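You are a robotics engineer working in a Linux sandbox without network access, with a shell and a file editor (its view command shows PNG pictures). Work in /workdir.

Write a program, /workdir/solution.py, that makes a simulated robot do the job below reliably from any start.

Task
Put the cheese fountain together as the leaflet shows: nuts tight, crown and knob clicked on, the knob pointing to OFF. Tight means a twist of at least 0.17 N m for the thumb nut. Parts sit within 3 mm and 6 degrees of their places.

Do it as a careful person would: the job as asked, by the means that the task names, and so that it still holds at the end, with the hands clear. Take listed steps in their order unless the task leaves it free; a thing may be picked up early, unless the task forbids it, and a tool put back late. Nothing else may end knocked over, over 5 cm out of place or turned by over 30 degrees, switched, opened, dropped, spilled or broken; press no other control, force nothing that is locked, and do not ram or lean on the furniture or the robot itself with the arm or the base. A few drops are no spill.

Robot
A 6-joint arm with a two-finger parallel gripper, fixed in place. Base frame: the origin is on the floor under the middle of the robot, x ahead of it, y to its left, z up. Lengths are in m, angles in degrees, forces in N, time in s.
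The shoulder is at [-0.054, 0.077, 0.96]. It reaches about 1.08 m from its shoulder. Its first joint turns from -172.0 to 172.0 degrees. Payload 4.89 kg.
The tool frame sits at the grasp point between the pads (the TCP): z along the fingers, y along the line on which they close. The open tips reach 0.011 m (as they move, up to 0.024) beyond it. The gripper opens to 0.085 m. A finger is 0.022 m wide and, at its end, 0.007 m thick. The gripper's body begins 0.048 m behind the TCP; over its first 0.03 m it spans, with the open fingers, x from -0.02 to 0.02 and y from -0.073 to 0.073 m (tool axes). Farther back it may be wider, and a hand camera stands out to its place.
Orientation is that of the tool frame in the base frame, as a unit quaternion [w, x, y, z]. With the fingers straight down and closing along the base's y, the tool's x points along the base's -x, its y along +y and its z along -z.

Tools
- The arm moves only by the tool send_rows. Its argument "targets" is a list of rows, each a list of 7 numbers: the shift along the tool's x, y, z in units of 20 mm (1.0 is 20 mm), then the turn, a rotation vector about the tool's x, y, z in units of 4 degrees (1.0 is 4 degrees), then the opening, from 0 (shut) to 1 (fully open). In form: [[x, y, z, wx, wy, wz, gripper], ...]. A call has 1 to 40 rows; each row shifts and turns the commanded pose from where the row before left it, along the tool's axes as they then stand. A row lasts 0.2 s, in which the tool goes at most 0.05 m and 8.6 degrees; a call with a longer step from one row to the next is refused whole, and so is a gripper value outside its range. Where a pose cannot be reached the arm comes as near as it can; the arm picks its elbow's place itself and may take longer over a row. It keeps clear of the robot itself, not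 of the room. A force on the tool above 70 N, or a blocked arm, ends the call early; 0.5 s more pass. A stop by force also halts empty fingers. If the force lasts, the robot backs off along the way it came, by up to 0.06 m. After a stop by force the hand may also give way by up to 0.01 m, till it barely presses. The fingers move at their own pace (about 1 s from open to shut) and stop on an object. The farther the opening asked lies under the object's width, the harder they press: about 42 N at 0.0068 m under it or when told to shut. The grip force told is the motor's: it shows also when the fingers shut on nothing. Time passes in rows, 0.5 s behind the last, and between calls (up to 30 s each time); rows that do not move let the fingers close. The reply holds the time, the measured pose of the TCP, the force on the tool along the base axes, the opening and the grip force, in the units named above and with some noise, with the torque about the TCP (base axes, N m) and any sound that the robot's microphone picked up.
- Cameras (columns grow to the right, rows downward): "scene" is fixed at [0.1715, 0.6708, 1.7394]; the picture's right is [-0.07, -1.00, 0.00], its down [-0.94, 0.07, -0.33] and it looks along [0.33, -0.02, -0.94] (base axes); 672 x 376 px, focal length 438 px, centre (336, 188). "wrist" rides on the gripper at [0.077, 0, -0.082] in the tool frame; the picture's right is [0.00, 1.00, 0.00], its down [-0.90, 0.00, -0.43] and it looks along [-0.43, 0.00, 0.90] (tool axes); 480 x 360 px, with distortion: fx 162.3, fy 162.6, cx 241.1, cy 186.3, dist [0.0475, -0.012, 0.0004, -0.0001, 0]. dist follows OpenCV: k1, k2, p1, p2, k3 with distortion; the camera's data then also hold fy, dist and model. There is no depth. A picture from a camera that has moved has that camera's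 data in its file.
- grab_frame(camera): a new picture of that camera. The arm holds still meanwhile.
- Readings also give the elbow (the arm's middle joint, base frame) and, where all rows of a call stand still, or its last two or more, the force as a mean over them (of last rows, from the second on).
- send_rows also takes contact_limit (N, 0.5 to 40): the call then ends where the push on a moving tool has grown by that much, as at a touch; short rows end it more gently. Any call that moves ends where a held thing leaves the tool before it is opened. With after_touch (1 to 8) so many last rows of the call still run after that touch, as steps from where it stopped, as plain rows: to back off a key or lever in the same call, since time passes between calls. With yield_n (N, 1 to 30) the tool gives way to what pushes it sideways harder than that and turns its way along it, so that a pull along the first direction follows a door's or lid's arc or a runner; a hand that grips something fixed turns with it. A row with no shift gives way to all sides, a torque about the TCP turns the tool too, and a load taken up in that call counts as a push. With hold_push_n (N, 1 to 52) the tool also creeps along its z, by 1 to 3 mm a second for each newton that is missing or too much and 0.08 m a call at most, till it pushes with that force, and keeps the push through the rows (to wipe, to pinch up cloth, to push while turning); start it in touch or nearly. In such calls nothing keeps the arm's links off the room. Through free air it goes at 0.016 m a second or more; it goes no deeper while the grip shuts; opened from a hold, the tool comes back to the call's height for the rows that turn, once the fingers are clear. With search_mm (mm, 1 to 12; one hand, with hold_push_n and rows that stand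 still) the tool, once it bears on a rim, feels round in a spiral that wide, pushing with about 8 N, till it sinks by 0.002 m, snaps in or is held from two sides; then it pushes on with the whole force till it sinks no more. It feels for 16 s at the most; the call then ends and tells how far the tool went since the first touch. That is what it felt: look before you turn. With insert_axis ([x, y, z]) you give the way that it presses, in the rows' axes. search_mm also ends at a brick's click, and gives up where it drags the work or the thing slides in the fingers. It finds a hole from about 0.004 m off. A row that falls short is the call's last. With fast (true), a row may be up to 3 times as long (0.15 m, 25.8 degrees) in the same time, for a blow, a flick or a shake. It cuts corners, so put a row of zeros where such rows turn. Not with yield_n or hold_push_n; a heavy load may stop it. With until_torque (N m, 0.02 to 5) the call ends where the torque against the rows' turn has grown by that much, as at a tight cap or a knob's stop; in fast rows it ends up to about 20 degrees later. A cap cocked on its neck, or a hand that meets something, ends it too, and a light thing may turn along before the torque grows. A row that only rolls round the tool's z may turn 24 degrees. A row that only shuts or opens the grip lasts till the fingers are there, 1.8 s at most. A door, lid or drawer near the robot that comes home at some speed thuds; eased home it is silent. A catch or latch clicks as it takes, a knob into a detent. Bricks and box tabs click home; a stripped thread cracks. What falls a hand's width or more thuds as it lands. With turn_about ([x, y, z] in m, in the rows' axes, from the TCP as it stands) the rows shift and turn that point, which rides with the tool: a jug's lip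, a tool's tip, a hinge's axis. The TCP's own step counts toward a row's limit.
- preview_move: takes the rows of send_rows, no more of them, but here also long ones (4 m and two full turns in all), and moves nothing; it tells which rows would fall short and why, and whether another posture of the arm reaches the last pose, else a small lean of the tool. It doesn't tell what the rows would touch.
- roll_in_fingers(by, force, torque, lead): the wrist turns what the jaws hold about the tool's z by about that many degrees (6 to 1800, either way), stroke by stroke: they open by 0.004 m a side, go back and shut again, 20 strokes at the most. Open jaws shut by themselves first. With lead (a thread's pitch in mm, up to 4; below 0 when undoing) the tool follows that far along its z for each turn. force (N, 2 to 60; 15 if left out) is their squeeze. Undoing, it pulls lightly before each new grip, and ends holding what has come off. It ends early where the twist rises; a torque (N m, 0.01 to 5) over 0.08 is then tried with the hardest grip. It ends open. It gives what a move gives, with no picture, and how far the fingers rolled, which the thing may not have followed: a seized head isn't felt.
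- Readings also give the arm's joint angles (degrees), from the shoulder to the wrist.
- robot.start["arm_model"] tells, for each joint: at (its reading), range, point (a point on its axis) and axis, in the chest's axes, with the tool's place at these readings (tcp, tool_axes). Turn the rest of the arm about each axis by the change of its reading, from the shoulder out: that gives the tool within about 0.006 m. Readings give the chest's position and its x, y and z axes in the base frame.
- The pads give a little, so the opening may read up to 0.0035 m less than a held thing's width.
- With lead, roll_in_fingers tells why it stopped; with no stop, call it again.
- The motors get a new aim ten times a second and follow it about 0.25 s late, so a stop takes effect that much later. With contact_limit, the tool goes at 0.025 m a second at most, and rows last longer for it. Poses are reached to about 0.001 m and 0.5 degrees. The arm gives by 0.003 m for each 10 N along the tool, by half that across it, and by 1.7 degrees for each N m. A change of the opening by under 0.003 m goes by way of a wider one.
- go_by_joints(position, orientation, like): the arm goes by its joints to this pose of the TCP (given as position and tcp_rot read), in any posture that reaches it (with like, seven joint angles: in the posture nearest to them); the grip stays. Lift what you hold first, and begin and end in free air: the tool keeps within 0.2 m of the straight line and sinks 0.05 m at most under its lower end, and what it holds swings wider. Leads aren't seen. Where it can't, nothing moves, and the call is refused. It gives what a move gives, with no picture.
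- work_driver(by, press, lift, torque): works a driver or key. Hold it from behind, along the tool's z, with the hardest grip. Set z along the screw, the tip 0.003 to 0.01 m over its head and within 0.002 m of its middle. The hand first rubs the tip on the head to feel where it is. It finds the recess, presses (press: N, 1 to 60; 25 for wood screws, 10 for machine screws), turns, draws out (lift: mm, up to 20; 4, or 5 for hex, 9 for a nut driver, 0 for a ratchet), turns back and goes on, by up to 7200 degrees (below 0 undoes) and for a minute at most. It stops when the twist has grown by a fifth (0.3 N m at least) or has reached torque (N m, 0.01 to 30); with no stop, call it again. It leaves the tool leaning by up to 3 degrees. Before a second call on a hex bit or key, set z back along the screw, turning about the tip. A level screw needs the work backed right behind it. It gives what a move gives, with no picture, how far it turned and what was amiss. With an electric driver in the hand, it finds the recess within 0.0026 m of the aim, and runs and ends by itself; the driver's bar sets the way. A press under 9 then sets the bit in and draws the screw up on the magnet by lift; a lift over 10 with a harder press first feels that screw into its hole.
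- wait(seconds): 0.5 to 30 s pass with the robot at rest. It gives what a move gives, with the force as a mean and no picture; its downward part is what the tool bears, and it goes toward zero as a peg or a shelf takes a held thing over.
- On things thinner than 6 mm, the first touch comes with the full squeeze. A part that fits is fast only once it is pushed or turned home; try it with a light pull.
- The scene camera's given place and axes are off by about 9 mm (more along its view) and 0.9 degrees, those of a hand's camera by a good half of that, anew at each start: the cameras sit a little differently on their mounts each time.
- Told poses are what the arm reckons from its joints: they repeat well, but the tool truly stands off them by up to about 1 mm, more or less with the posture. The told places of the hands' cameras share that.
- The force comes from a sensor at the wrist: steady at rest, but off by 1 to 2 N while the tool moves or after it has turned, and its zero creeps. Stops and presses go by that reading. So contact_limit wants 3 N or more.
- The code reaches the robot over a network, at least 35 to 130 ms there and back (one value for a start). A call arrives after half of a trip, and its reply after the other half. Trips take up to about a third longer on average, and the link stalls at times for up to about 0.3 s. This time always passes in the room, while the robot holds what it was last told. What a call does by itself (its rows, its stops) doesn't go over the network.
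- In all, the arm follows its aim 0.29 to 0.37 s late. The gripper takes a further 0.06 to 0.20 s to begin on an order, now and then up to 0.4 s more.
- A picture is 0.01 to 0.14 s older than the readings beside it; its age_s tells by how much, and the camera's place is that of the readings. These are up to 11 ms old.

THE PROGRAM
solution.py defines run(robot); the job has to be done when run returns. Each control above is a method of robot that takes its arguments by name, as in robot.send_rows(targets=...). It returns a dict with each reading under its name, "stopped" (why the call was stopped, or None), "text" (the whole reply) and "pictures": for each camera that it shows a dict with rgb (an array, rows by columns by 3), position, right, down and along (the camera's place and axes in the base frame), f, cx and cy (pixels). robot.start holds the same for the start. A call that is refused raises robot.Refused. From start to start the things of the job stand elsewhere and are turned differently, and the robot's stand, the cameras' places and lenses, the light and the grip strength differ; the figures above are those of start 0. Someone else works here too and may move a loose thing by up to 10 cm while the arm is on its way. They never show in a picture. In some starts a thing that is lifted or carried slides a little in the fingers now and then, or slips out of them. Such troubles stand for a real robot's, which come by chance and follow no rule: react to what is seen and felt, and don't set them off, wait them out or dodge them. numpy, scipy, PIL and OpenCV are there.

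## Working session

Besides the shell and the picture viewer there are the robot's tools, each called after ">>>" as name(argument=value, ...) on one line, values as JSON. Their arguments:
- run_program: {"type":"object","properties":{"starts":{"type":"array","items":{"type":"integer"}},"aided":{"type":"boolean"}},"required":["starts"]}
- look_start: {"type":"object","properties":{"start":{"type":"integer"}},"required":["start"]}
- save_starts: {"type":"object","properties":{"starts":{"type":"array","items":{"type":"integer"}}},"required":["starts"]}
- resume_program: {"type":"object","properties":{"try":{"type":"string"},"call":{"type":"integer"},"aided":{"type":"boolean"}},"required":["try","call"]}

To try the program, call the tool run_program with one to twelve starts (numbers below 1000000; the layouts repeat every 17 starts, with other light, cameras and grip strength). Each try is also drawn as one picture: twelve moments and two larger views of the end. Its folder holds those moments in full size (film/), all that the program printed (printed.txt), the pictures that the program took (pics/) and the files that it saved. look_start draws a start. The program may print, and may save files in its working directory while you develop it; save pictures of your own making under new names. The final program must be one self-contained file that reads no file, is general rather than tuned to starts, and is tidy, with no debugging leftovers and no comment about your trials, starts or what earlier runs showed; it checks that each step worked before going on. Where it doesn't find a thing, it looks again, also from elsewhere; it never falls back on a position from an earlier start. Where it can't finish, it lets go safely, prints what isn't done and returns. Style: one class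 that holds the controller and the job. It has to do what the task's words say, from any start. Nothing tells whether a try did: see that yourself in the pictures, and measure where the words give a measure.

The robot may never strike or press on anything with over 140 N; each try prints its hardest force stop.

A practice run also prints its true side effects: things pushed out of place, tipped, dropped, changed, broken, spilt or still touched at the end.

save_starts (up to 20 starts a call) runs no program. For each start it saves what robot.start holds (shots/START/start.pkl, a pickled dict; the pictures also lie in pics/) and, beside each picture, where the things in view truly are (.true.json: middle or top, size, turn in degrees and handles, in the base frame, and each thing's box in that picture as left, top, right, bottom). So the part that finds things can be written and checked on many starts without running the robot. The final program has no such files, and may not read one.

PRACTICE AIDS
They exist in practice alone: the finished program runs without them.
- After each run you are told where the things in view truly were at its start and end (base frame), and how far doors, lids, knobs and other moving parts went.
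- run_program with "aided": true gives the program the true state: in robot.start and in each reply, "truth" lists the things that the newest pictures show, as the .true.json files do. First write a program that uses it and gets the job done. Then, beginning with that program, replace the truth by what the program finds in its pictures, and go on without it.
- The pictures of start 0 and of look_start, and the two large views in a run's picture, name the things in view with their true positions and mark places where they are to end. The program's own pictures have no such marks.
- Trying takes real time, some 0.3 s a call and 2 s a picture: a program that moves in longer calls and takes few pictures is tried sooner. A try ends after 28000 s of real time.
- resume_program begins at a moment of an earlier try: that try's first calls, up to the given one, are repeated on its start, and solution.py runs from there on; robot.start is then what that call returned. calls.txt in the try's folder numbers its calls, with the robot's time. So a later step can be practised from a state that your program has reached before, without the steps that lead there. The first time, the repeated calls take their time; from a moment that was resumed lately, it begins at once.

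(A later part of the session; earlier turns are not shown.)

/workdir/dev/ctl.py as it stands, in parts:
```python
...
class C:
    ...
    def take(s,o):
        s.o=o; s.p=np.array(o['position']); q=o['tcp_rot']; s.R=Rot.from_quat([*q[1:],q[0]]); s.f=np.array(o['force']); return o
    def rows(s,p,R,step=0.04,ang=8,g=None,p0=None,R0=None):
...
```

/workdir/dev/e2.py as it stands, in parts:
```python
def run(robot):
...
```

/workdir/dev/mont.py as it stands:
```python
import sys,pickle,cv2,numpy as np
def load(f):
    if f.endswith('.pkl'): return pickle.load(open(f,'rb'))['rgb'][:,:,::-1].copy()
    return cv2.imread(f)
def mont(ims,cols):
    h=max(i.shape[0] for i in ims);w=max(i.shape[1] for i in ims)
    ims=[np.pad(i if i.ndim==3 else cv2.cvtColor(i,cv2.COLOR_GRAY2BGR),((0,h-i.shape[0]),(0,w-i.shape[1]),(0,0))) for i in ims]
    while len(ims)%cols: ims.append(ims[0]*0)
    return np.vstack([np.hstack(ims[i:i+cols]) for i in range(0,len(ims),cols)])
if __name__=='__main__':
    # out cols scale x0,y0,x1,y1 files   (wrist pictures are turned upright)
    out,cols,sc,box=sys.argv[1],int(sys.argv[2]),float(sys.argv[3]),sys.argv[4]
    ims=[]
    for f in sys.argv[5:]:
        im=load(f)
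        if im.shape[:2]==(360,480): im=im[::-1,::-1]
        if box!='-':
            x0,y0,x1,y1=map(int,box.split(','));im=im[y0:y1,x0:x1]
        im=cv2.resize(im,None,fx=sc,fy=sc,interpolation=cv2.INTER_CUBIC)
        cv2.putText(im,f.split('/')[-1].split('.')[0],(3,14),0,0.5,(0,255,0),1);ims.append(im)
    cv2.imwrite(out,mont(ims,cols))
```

View /workdir/v/a.png

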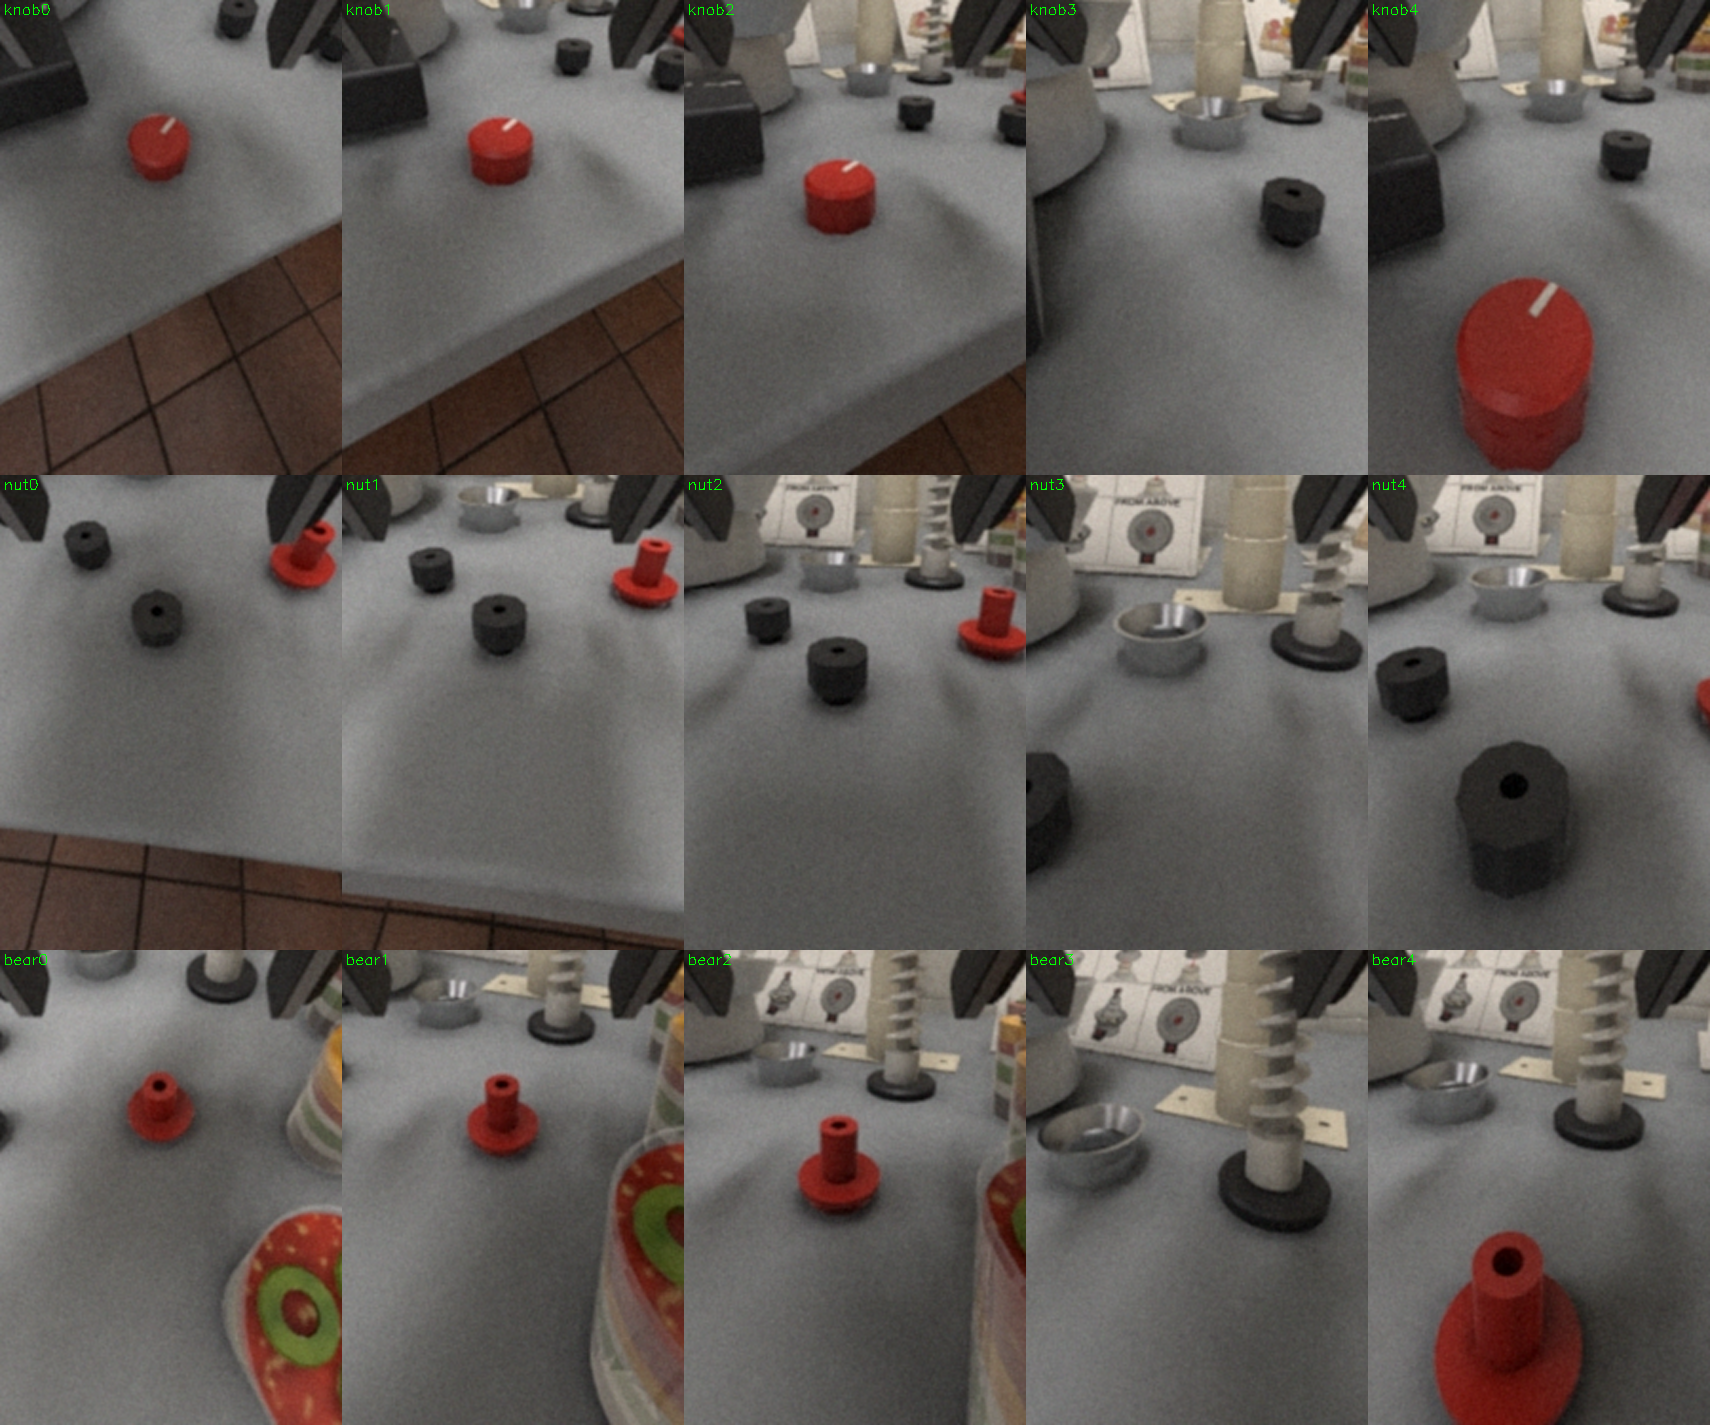

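View /workdir/v/b.png

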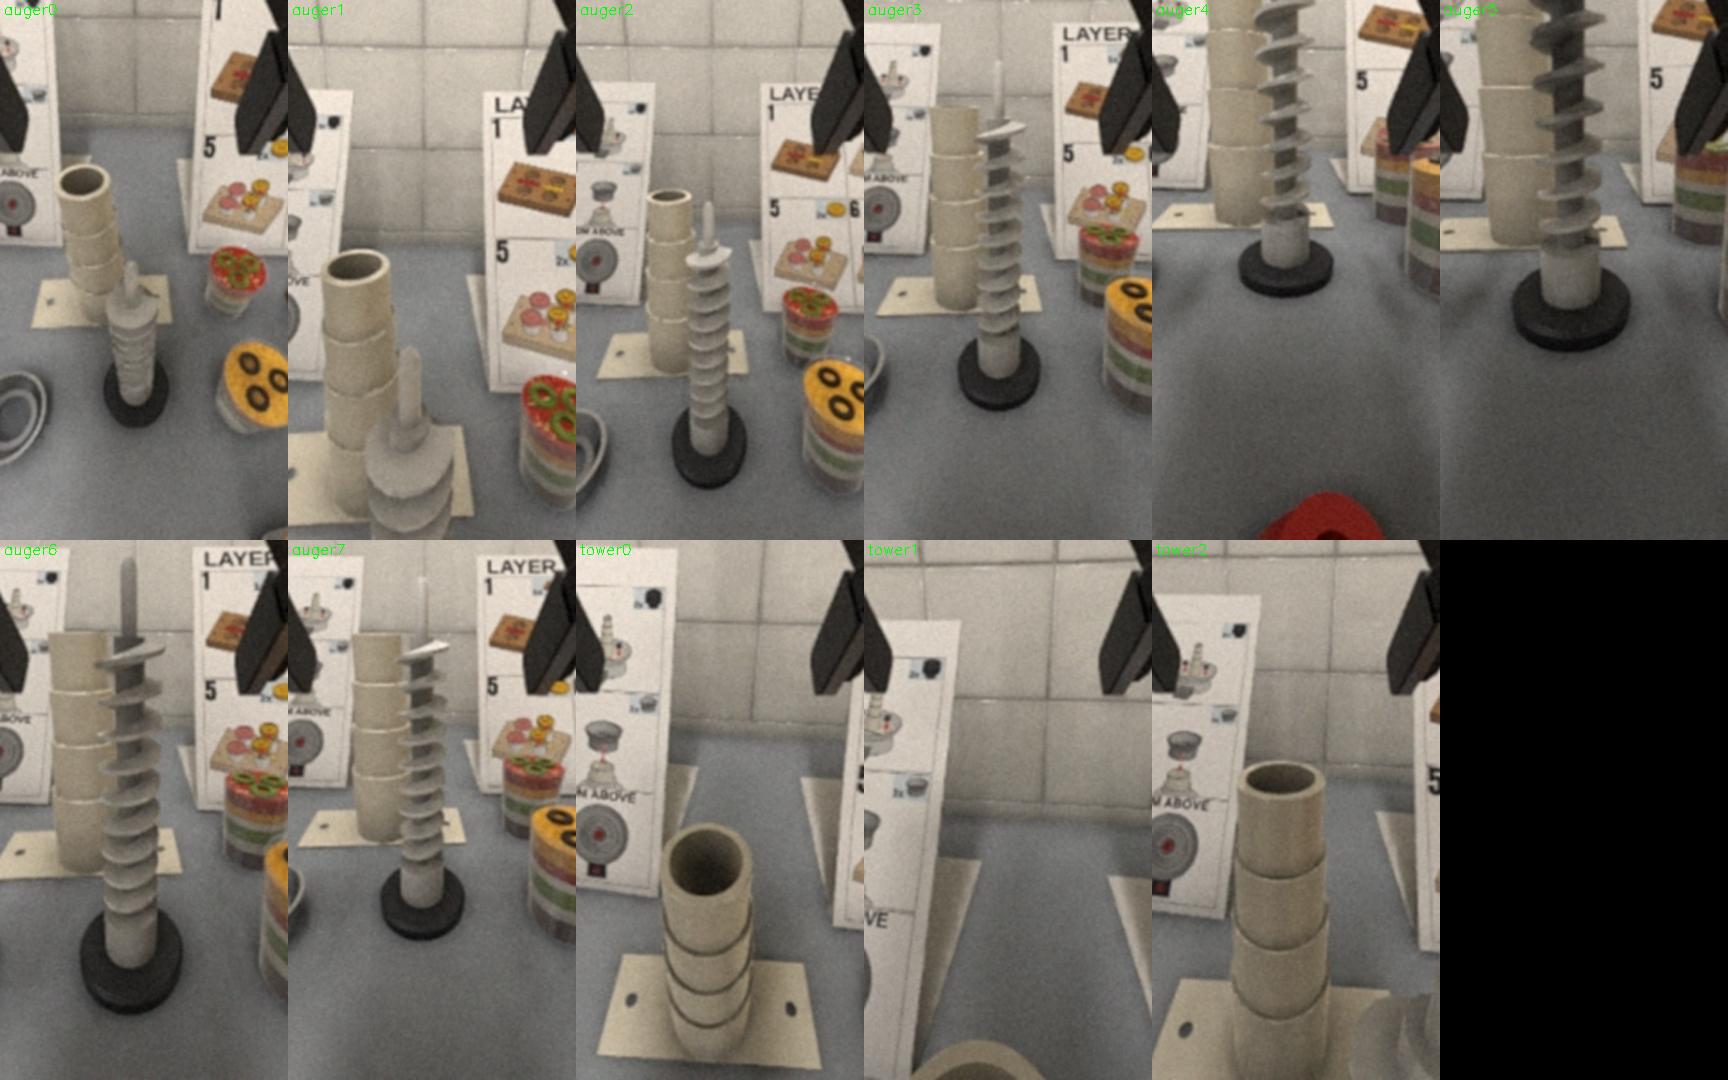

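View /workdir/v/c.png

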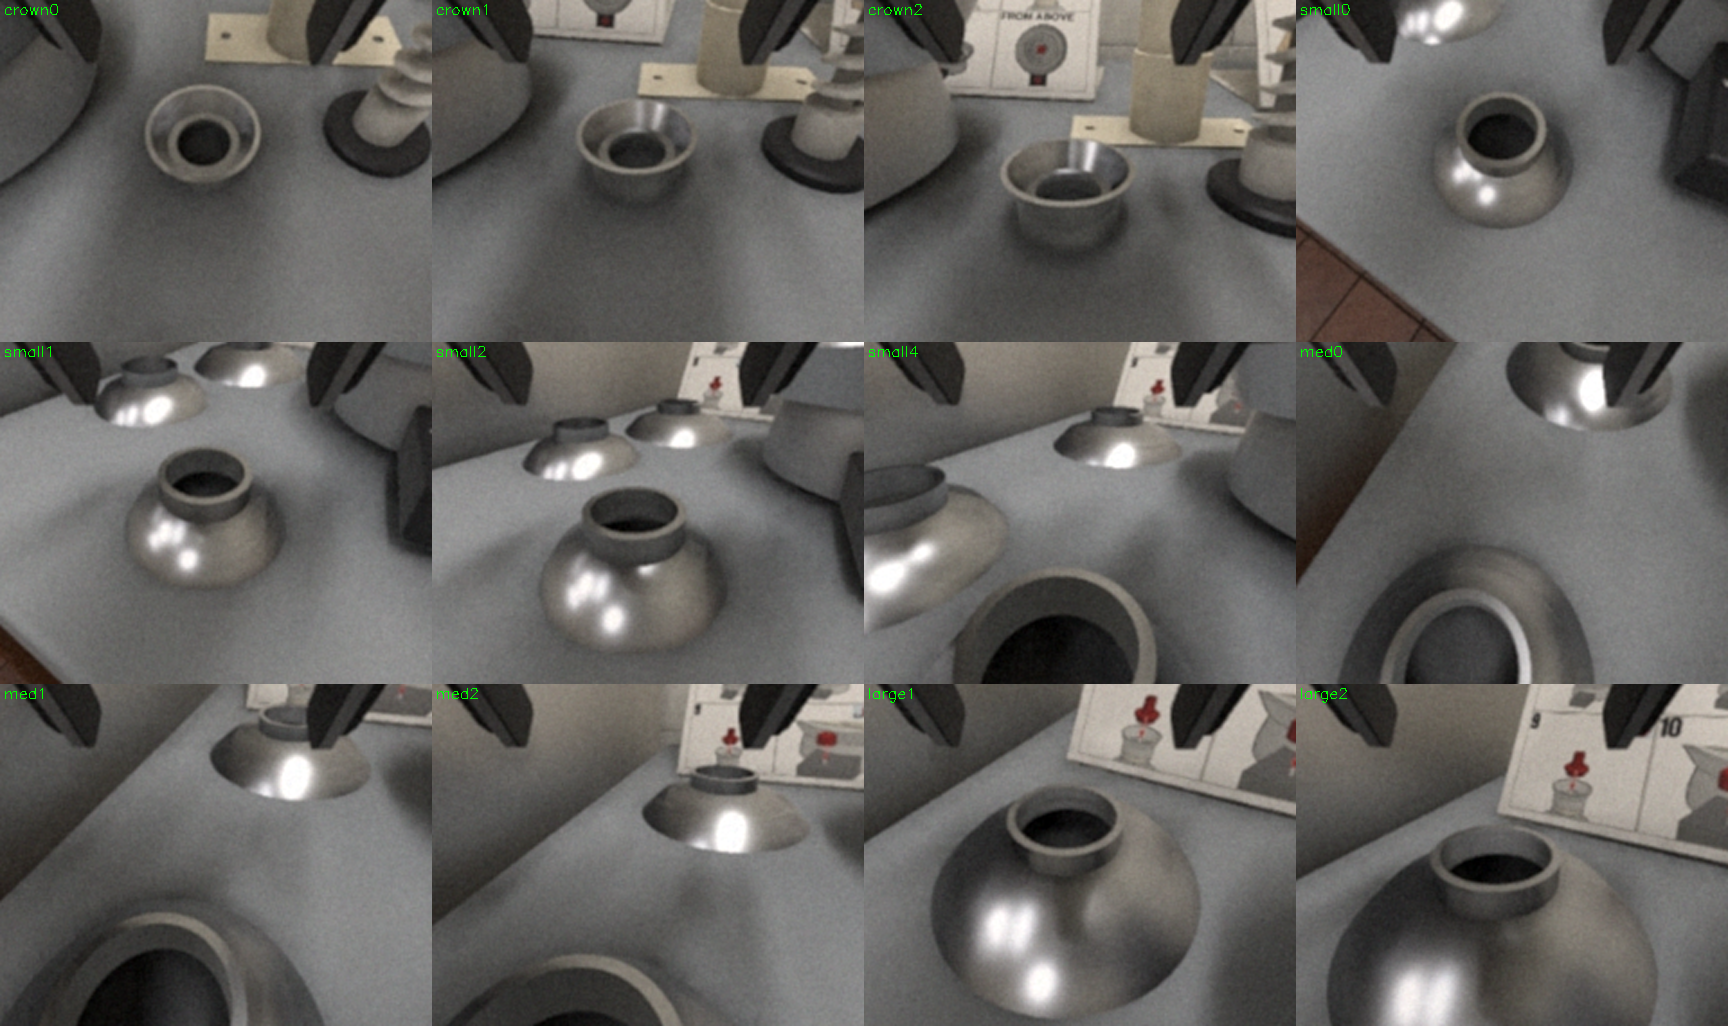

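```bash
cd /workdir/dev; python3 -c "import torch" ; python3 -c "import numba"; python3 -c "import matplotlib"; pip list 2>/dev/null | head -30; cat > ba.py <<'EOF'
import numpy as np, cv2, pickle, sys, glob, time
from scipy.spatial.transform import Rotation as Rot
from scipy.optimize import least_squares
from scipy.sparse import coo_matrix
from scipy.sparse.csgraph import connected_components
np.set_printoptions(precision=3,suppress=True,linewidth=200)
def load(f):
    p=pickle.load(open(f,'rb')); M=np.array([p['right'],p['down'],p['along']]).T
    p['M']=Rot.from_matrix(M).as_matrix(); p['name']=f.split('/')[-1][:-4]; return p
def norm(p,uv,k=np.zeros(6)):
    K=np.array([[p['f']+k[0],0,p['cx']+k[1]],[0,p['fy']+k[0]+k[3],p['cy']+k[2]],[0,0,1.]])
    d=np.array(p['dist'],float)+[k[4]/100,k[5]/100,0,0,0]
    n=cv2.undistortPointsIter(uv[:,None].astype(float),K,d,None,None,(3,20,1e-9))[:,0]
    return np.c_[n,np.ones(len(n))]
def feats(p):
    g=cv2.cvtColor(p['rgb'],cv2.COLOR_RGB2GRAY)
    m=np.full(g.shape,255,np.uint8); m[262:,:]=0; m[210:,120:190]=0; m[210:,295:365]=0; m[210:295,195:290]=255
    k,d=cv2.SIFT_create(contrastThreshold=0.02,enable_precise_upscale=True).detectAndCompute(g,m)
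    d=np.sqrt(d/d.sum(1,keepdims=True))
    return np.array([q.pt for q in k]),d,np.array([q.size for q in k])
def tracks(P):
    F=[feats(p) for p in P]; off=np.cumsum([0]+[len(f[0]) for f in F]); E=[]
    rays=[norm(p,f[0])@p['M'].T for p,f in zip(P,F)]; rays=[r/np.linalg.norm(r,axis=1,keepdims=True) for r in rays]
    for i in range(len(P)):
        for j in range(i):
            S=F[i][1]@F[j][1].T; a=np.arange(len(S)); b=S.argmax(1); s=np.sort(S,1)[:,-2:]
            ok=(S.argmax(0)[b]==a)&((1-s[:,1])<0.6*(1-s[:,0]))
            t=P[i]['position']-P[j]['position']; c=np.cross(rays[i],rays[j][b])
            ok&=np.abs(c@t)<0.015*np.linalg.norm(c,axis=1)+0.02*np.linalg.norm(t)
            E+=list(zip(a[ok]+off[i],b[ok]+off[j]))
    E=np.array(E); n,lab=connected_components(coo_matrix((np.ones(len(E)),E.T),(off[-1],)*2),directed=False)
    view=np.repeat(np.arange(len(P)),np.diff(off)); uv=np.vstack([f[0] for f in F]); sz=np.hstack([f[2] for f in F])
    keep=(np.bincount(lab)[lab]>=3)&(sz<8)
    return view[keep],lab[keep],uv[keep]
def solve(P,view,lab,uv,nk=0,x0=None):
    M=np.array([p['M'] for p in P]); C=np.array([p['position'] for p in P]); x=np.zeros(6+nk)
    for thr in (6,2,1,0.8,None):
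        lab=np.unique(lab,return_inverse=True)[1]
        def res(x,full=False):
            n=norm(P[0],uv,np.r_[x[6:],np.zeros(6-nk)])
            Mi=(M@Rot.from_rotvec(x[3:6],degrees=True).as_matrix())[view]; Ci=(C+M@x[:3]/1000)[view]
            r=np.einsum('nij,nj->ni',Mi,n); r/=np.linalg.norm(r,axis=1,keepdims=True); w=np.ones(len(r))
            for it in range(2):
                A=(np.eye(3)-r[:,:,None]*r[:,None])*w[:,None,None]; AA=np.zeros((lab.max()+1,3,3)); bb=np.zeros((lab.max()+1,3))
                np.add.at(AA,lab,A); np.add.at(bb,lab,np.einsum('nij,nj->ni',A,Ci))
                X=np.linalg.solve(AA+1e-9*np.eye(3),bb[...,None])[...,0]; w=1/((X[lab]-Ci)**2).sum(1)
            q=np.einsum('nji,nj->ni',Mi,X[lab]-Ci); e=162*(q[:,:2]/q[:,2:]-n[:,:2])
            return (e,q[:,2],X) if full else e.ravel()
        s=least_squares(res,x,loss='cauchy',f_scale=0.3 if thr is None or thr<3 else 1.5,diff_step=None,max_nfev=15); x=s.x
        e,z,X=res(x,True); e=np.linalg.norm(e,axis=1)
        if thr:
            k=(e<thr)&(z>0.04); k&=np.bincount(lab,k)[lab]>=3; view,lab,uv=view[k],lab[k],uv[k]
    print(len(e),'rms',np.sqrt((e**2).mean()).round(3),x,'sd',0.25*np.sqrt(np.diag(np.linalg.inv(s.jac.T@s.jac))))
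    return x,[np.sqrt((e[view==i]**2).mean()).round(2) for i in range(len(P))]
if __name__=='__main__':
    for pats in (['cal'],['bowl','panel'],['cal','bowl','panel','auger','tower','nut','bear']):
        P=[load(f) for p in pats for f in sorted(glob.glob(f'../runs/003_start0/{p}*.pkl'))]
        t=time.time();T=tracks(P);print(pats,len(T[0]),time.time()-t)
        for nk in (0,1,3,6): x,e=solve(P,*T,nk)
        print(np.array(e))
    for p in P[:4]: print(p['R'].T@(p['position']-p['tcp'])*1000, Rot.from_matrix(p['R'].T@p['M']).as_rotvec(degrees=True),p['age_s'])
EOF
python3 ba.py
```

```text
['cal'] 766 0.49178099632263184
381 rms 0.359 [-4.804  2.501 -3.711 -0.124  0.38  -0.58 ] sd [0.155 0.195 0.238 0.025 0.024 0.036]
381 rms 0.359 [-4.81   2.491 -3.832 -0.125  0.381 -0.58   0.071] sd [0.156 0.198 0.428 0.025 0.024 0.036 0.208]
368 rms 0.351 [-5.272  2.268 -3.799 -0.059  0.333 -0.59   0.053 -0.412 -0.299] sd [0.194 0.218 0.464 0.046 0.025 0.037 0.235 0.096 0.178]
378 rms 0.357 [-5.257  2.434 -3.818 -0.058  0.336 -0.594 -0.111 -0.39  -0.236  0.074  0.247 -0.095] sd [0.196 0.244 0.531 0.053 0.026 0.036 0.281 0.095 0.211 0.097 0.157 0.06 ]
[0.37 0.38 0.32 0.31 0.26 0.42 0.43 0.39 0.31 0.36]
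['bowl', 'panel'] 849 0.4186234474182129
314 rms 0.298 [-5.033  1.737 -3.378 -0.22   0.523 -0.548] sd [0.87  0.41  0.16  0.043 0.059 0.043]
311 rms 0.292 [-4.995  0.604 -3.993 -0.329  0.521 -0.545  0.862] sd [0.856 0.657 0.348 0.071 0.059 0.043 0.442]
317 rms 0.3 [-5.564  0.374 -3.748 -0.132  0.385 -0.519  0.562 -0.395 -0.674] sd [1.045 0.708 0.368 0.151 0.114 0.05  0.451 0.363 0.483]
314 rms 0.293 [-7.084 -0.255 -4.138 -0.209  0.365 -0.454  1.097 -0.666 -0.577  0.074 -0.247  0.285] sd [0.298 0.575 0.463 0.195 0.103 0.043 0.485 0.284 0.546 0.4   0.396 0.205]
[0.27 0.29 0.27 0.26 0.27 0.3  0.32 0.31 0.28 0.29 0.34]
['cal', 'bowl', 'panel', 'auger', 'tower', 'nut', 'bear'] 10243 4.567153453826904
3422 rms 0.348 [-4.507  2.701 -3.665 -0.122  0.369 -0.627] sd [0.091 0.095 0.066 0.009 0.007 0.007]
3422 rms 0.347 [-4.533  2.504 -3.913 -0.139  0.368 -0.627  0.2  ] sd [0.091 0.105 0.098 0.01  0.007 0.007 0.055]
3422 rms 0.345 [-4.946  1.997 -3.483 -0.032  0.316 -0.604 -0.018 -0.373 -0.547] sd [0.115 0.115 0.107 0.015 0.009 0.007 0.059 0.052 0.062]
3427 rms 0.345 [-4.973  2.065 -3.627 -0.031  0.314 -0.599 -0.176 -0.386 -0.537  0.061  0.186 -0.061] sd [0.115 0.117 0.114 0.016 0.009 0.008 0.08  0.053 0.063 0.052 0.061 0.025]
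[0.41 0.37 0.41 0.37 0.33 0.43 0.45 0.38 0.42 0.36 0.42 0.34 0.35 0.37 0.35 0.37 0.38 0.3  0.32 0.43 0.35 0.36 0.28 0.3  0.29 0.31 0.36 0.33 0.32 0.35 0.35 0.34 0.46 0.36 0.35 0.33 0.36 0.16 0.39
 0.41 0.36 0.36]
[ 77.317  -0.532 -82.376] [-19.966 -19.817  88.318] 0.05
[ 77.099  -0.538 -82.399] [-19.963 -19.826  88.302] 0.027
[ 76.675  -0.445 -82.458] [-19.93  -19.945  88.356] 0.05
[ 76.67    0.076 -82.624] [-19.94  -19.804  88.418] 0.033Traceback (most recent call last):
  File "<string>", line 1, in <module>
    import torch
ModuleNotFoundError: No module named 'torch'
Traceback (most recent call last):
  File "<string>", line 1, in <module>
    import numba
ModuleNotFoundError: No module named 'numba'
Traceback (most recent call last):
  File "<string>", line 1, in <module>
    import matplotlib
ModuleNotFoundError: No module named 'matplotlib'
```

```bash
cd /workdir/dev; cat > p1_vision.py <<'EOF'
"""Puts the cheese fountain together in the order of its leaflet.

Lengths are in metres and angles in degrees. Parts are found by fitting the edges of
their known shapes to pictures; the hand camera is calibrated anew in every run.
"""
from types import SimpleNamespace

import cv2
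import numpy as np
from scipy.ndimage import gaussian_filter1d, maximum_filter
from scipy.optimize import least_squares
from scipy.sparse import coo_matrix
from scipy.sparse.csgraph import connected_components
from scipy.spatial.transform import Rotation

MM = 0.001
UP = np.array([0.0, 0.0, 1.0])


# ---------------------------------------------------------------- geometry

def unit(v):
    return v / (np.linalg.norm(v, axis=-1, keepdims=True) + 1e-12)


def turn(vector):
    """Rotation matrix of a rotation vector."""
    return Rotation.from_rotvec(vector, degrees=True).as_matrix()


def turn_vector(matrix):
    return Rotation.from_matrix(matrix).as_rotvec(degrees=True)


def heading(yaw):
    return np.array([np.cos(np.radians(yaw)), np.sin(np.radians(yaw)), 0.0])


def bearing_of(vector):
    return float(np.degrees(np.arctan2(vector[1], vector[0])))


def wrap(angle, period=360.0):
    return (angle + period / 2) % period - period / 2


# ---------------------------------------------------------------- pictures

def make_view(picture, correction=np.zeros(6)):
    """A picture with its camera, moved by a correction (mm and degrees, camera axes)."""
    axes = np.array([picture["right"], picture["down"], picture["along"]], float).T
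    axes = Rotation.from_matrix(axes).as_matrix()
    rgb = np.ascontiguousarray(picture["rgb"], np.uint8)
    view = SimpleNamespace(
        rgb=rgb, told_place=np.array(picture["position"], float), told_axes=axes,
        focal=np.array([picture["f"], picture.get("fy", picture["f"])], float),
        centre=np.array([picture["cx"], picture["cy"]], float) - 0.5,
        dist=np.array(picture.get("dist", np.zeros(5)), float),
        tone=cv2.GaussianBlur(np.log(rgb.astype(np.float32) + 40), (0, 0), 0.6),
        clear=np.ones(rgb.shape[:2], np.float32))
    correct_view(view, correction)
    return view


def correct_view(view, correction):
    view.place = view.told_place + view.told_axes @ correction[:3] * MM
    view.axes = view.told_axes @ turn(correction[3:])


def project(view, points):
    """Pixels of points; those that the lens cannot show land far outside the picture."""
    local = (points - view.place) @ view.axes
    depth = np.maximum(local[..., 2], 1e-4)
    x, y = local[..., 0] / depth, local[..., 1] / depth
    r2 = np.minimum(x * x + y * y, 4.0)
    k1, k2, p1, p2, k3 = view.dist
    gain = 1 + r2 * (k1 + r2 * (k2 + r2 * k3))
    shear = 2 * (p1 * np.clip(y, -2, 2) + p2 * np.clip(x, -2, 2))
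    flat = np.stack([x * (gain + shear) + p2 * r2, y * (gain + shear) + p1 * r2], -1)
    return np.clip(flat * view.focal + view.centre, -9000, 9000)


def camera_rays(view, pixels):
    lens = np.array([[view.focal[0], 0, view.centre[0]], [0, view.focal[1], view.centre[1]], [0, 0, 1]])
    pixels = np.asarray(pixels, float).reshape(-1, 1, 2)
    flat = cv2.undistortPointsIter(pixels, lens, view.dist, None, None, (3, 20, 1e-9))[:, 0]
    return np.c_[flat, np.ones(len(flat))]


def on_level(view, pixels, height):
    rays = camera_rays(view, pixels) @ view.axes.T
    return view.place + rays * (height - view.place[2]) / rays[:, 2:]


def sample(image, pixels, kind=cv2.INTER_LINEAR):
    """Values of an image at a two-dimensional array of pixels; zero outside it."""
    return cv2.remap(image, pixels.astype(np.float32), None, kind)
EOF
cat > meas.py <<'EOF'
from p1_vision import *
import pickle,sys
from mont import mont
np.set_printoptions(precision=2,suppress=True,linewidth=200)
COR=np.array([-4.95,2.05,-3.5,-0.03,0.30,-0.60])
def V(n): return make_view(pickle.load(open(f'../runs/003_start0/{n}.pkl','rb')),COR)
def side(v,c,r,z0,z1,s):
    d=unit((np.array([*c,0])-v.place)*[1,1,0]); e=np.cross(d,UP)
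    a=np.arange(-r,r,1/s); z=np.arange(z1,z0,-1/s)
    P=np.array([*c,0.74])+a[None,:,None]*MM*e+z[:,None,None]*MM*UP
    im=sample(v.rgb,project(v,P),cv2.INTER_CUBIC)[:,:,::-1]; im=(255*(im/255)**0.7).astype(np.uint8).copy()
    for zz in range(int(np.ceil(z0/5))*5,z1,5):
        for aa in range(-(r//5)*5,r,5):
            cv2.circle(im,(int((aa+r)*s),int((z1-zz)*s)),1,(0,255,0) if zz%10==0 and aa%10==0 else (255,0,0),-1)
        if zz%10==0: cv2.putText(im,str(zz),(0,int((z1-zz)*s)),0,0.4,(0,255,255),1)
    return im
if __name__=='__main__':
    b=np.array([0.465,0.741])+0.0245*.707
    cv2.imwrite('../v/a.png',mont([side(V('auger7'),(0.667,0.576),25,-5,195,5),side(V('auger5'),(0.667,0.576),30,-5,195,5),side(V('tower2'),(0.698,0.658),30,-5,195,5),
      mont([side(V('bowl5'),b,65,55,105,5),side(V('panel2'),b,65,55,105,5),side(V('panel4'),b-0.132*.707,65,-5,55,5),np.hstack([side(V('nut2'),(.494,.497),20,-5,38,5),side(V('bear2'),(.584,.477),22,-5,38,5),side(V('knob2'),(.383,.575),22,-5,38,5)])],1)[:1000]],4)[:,np.r_[0:250,650:950,1300:1600,1950:2600]])
EOF
python3 meas.py
```

```text
(no output)
```

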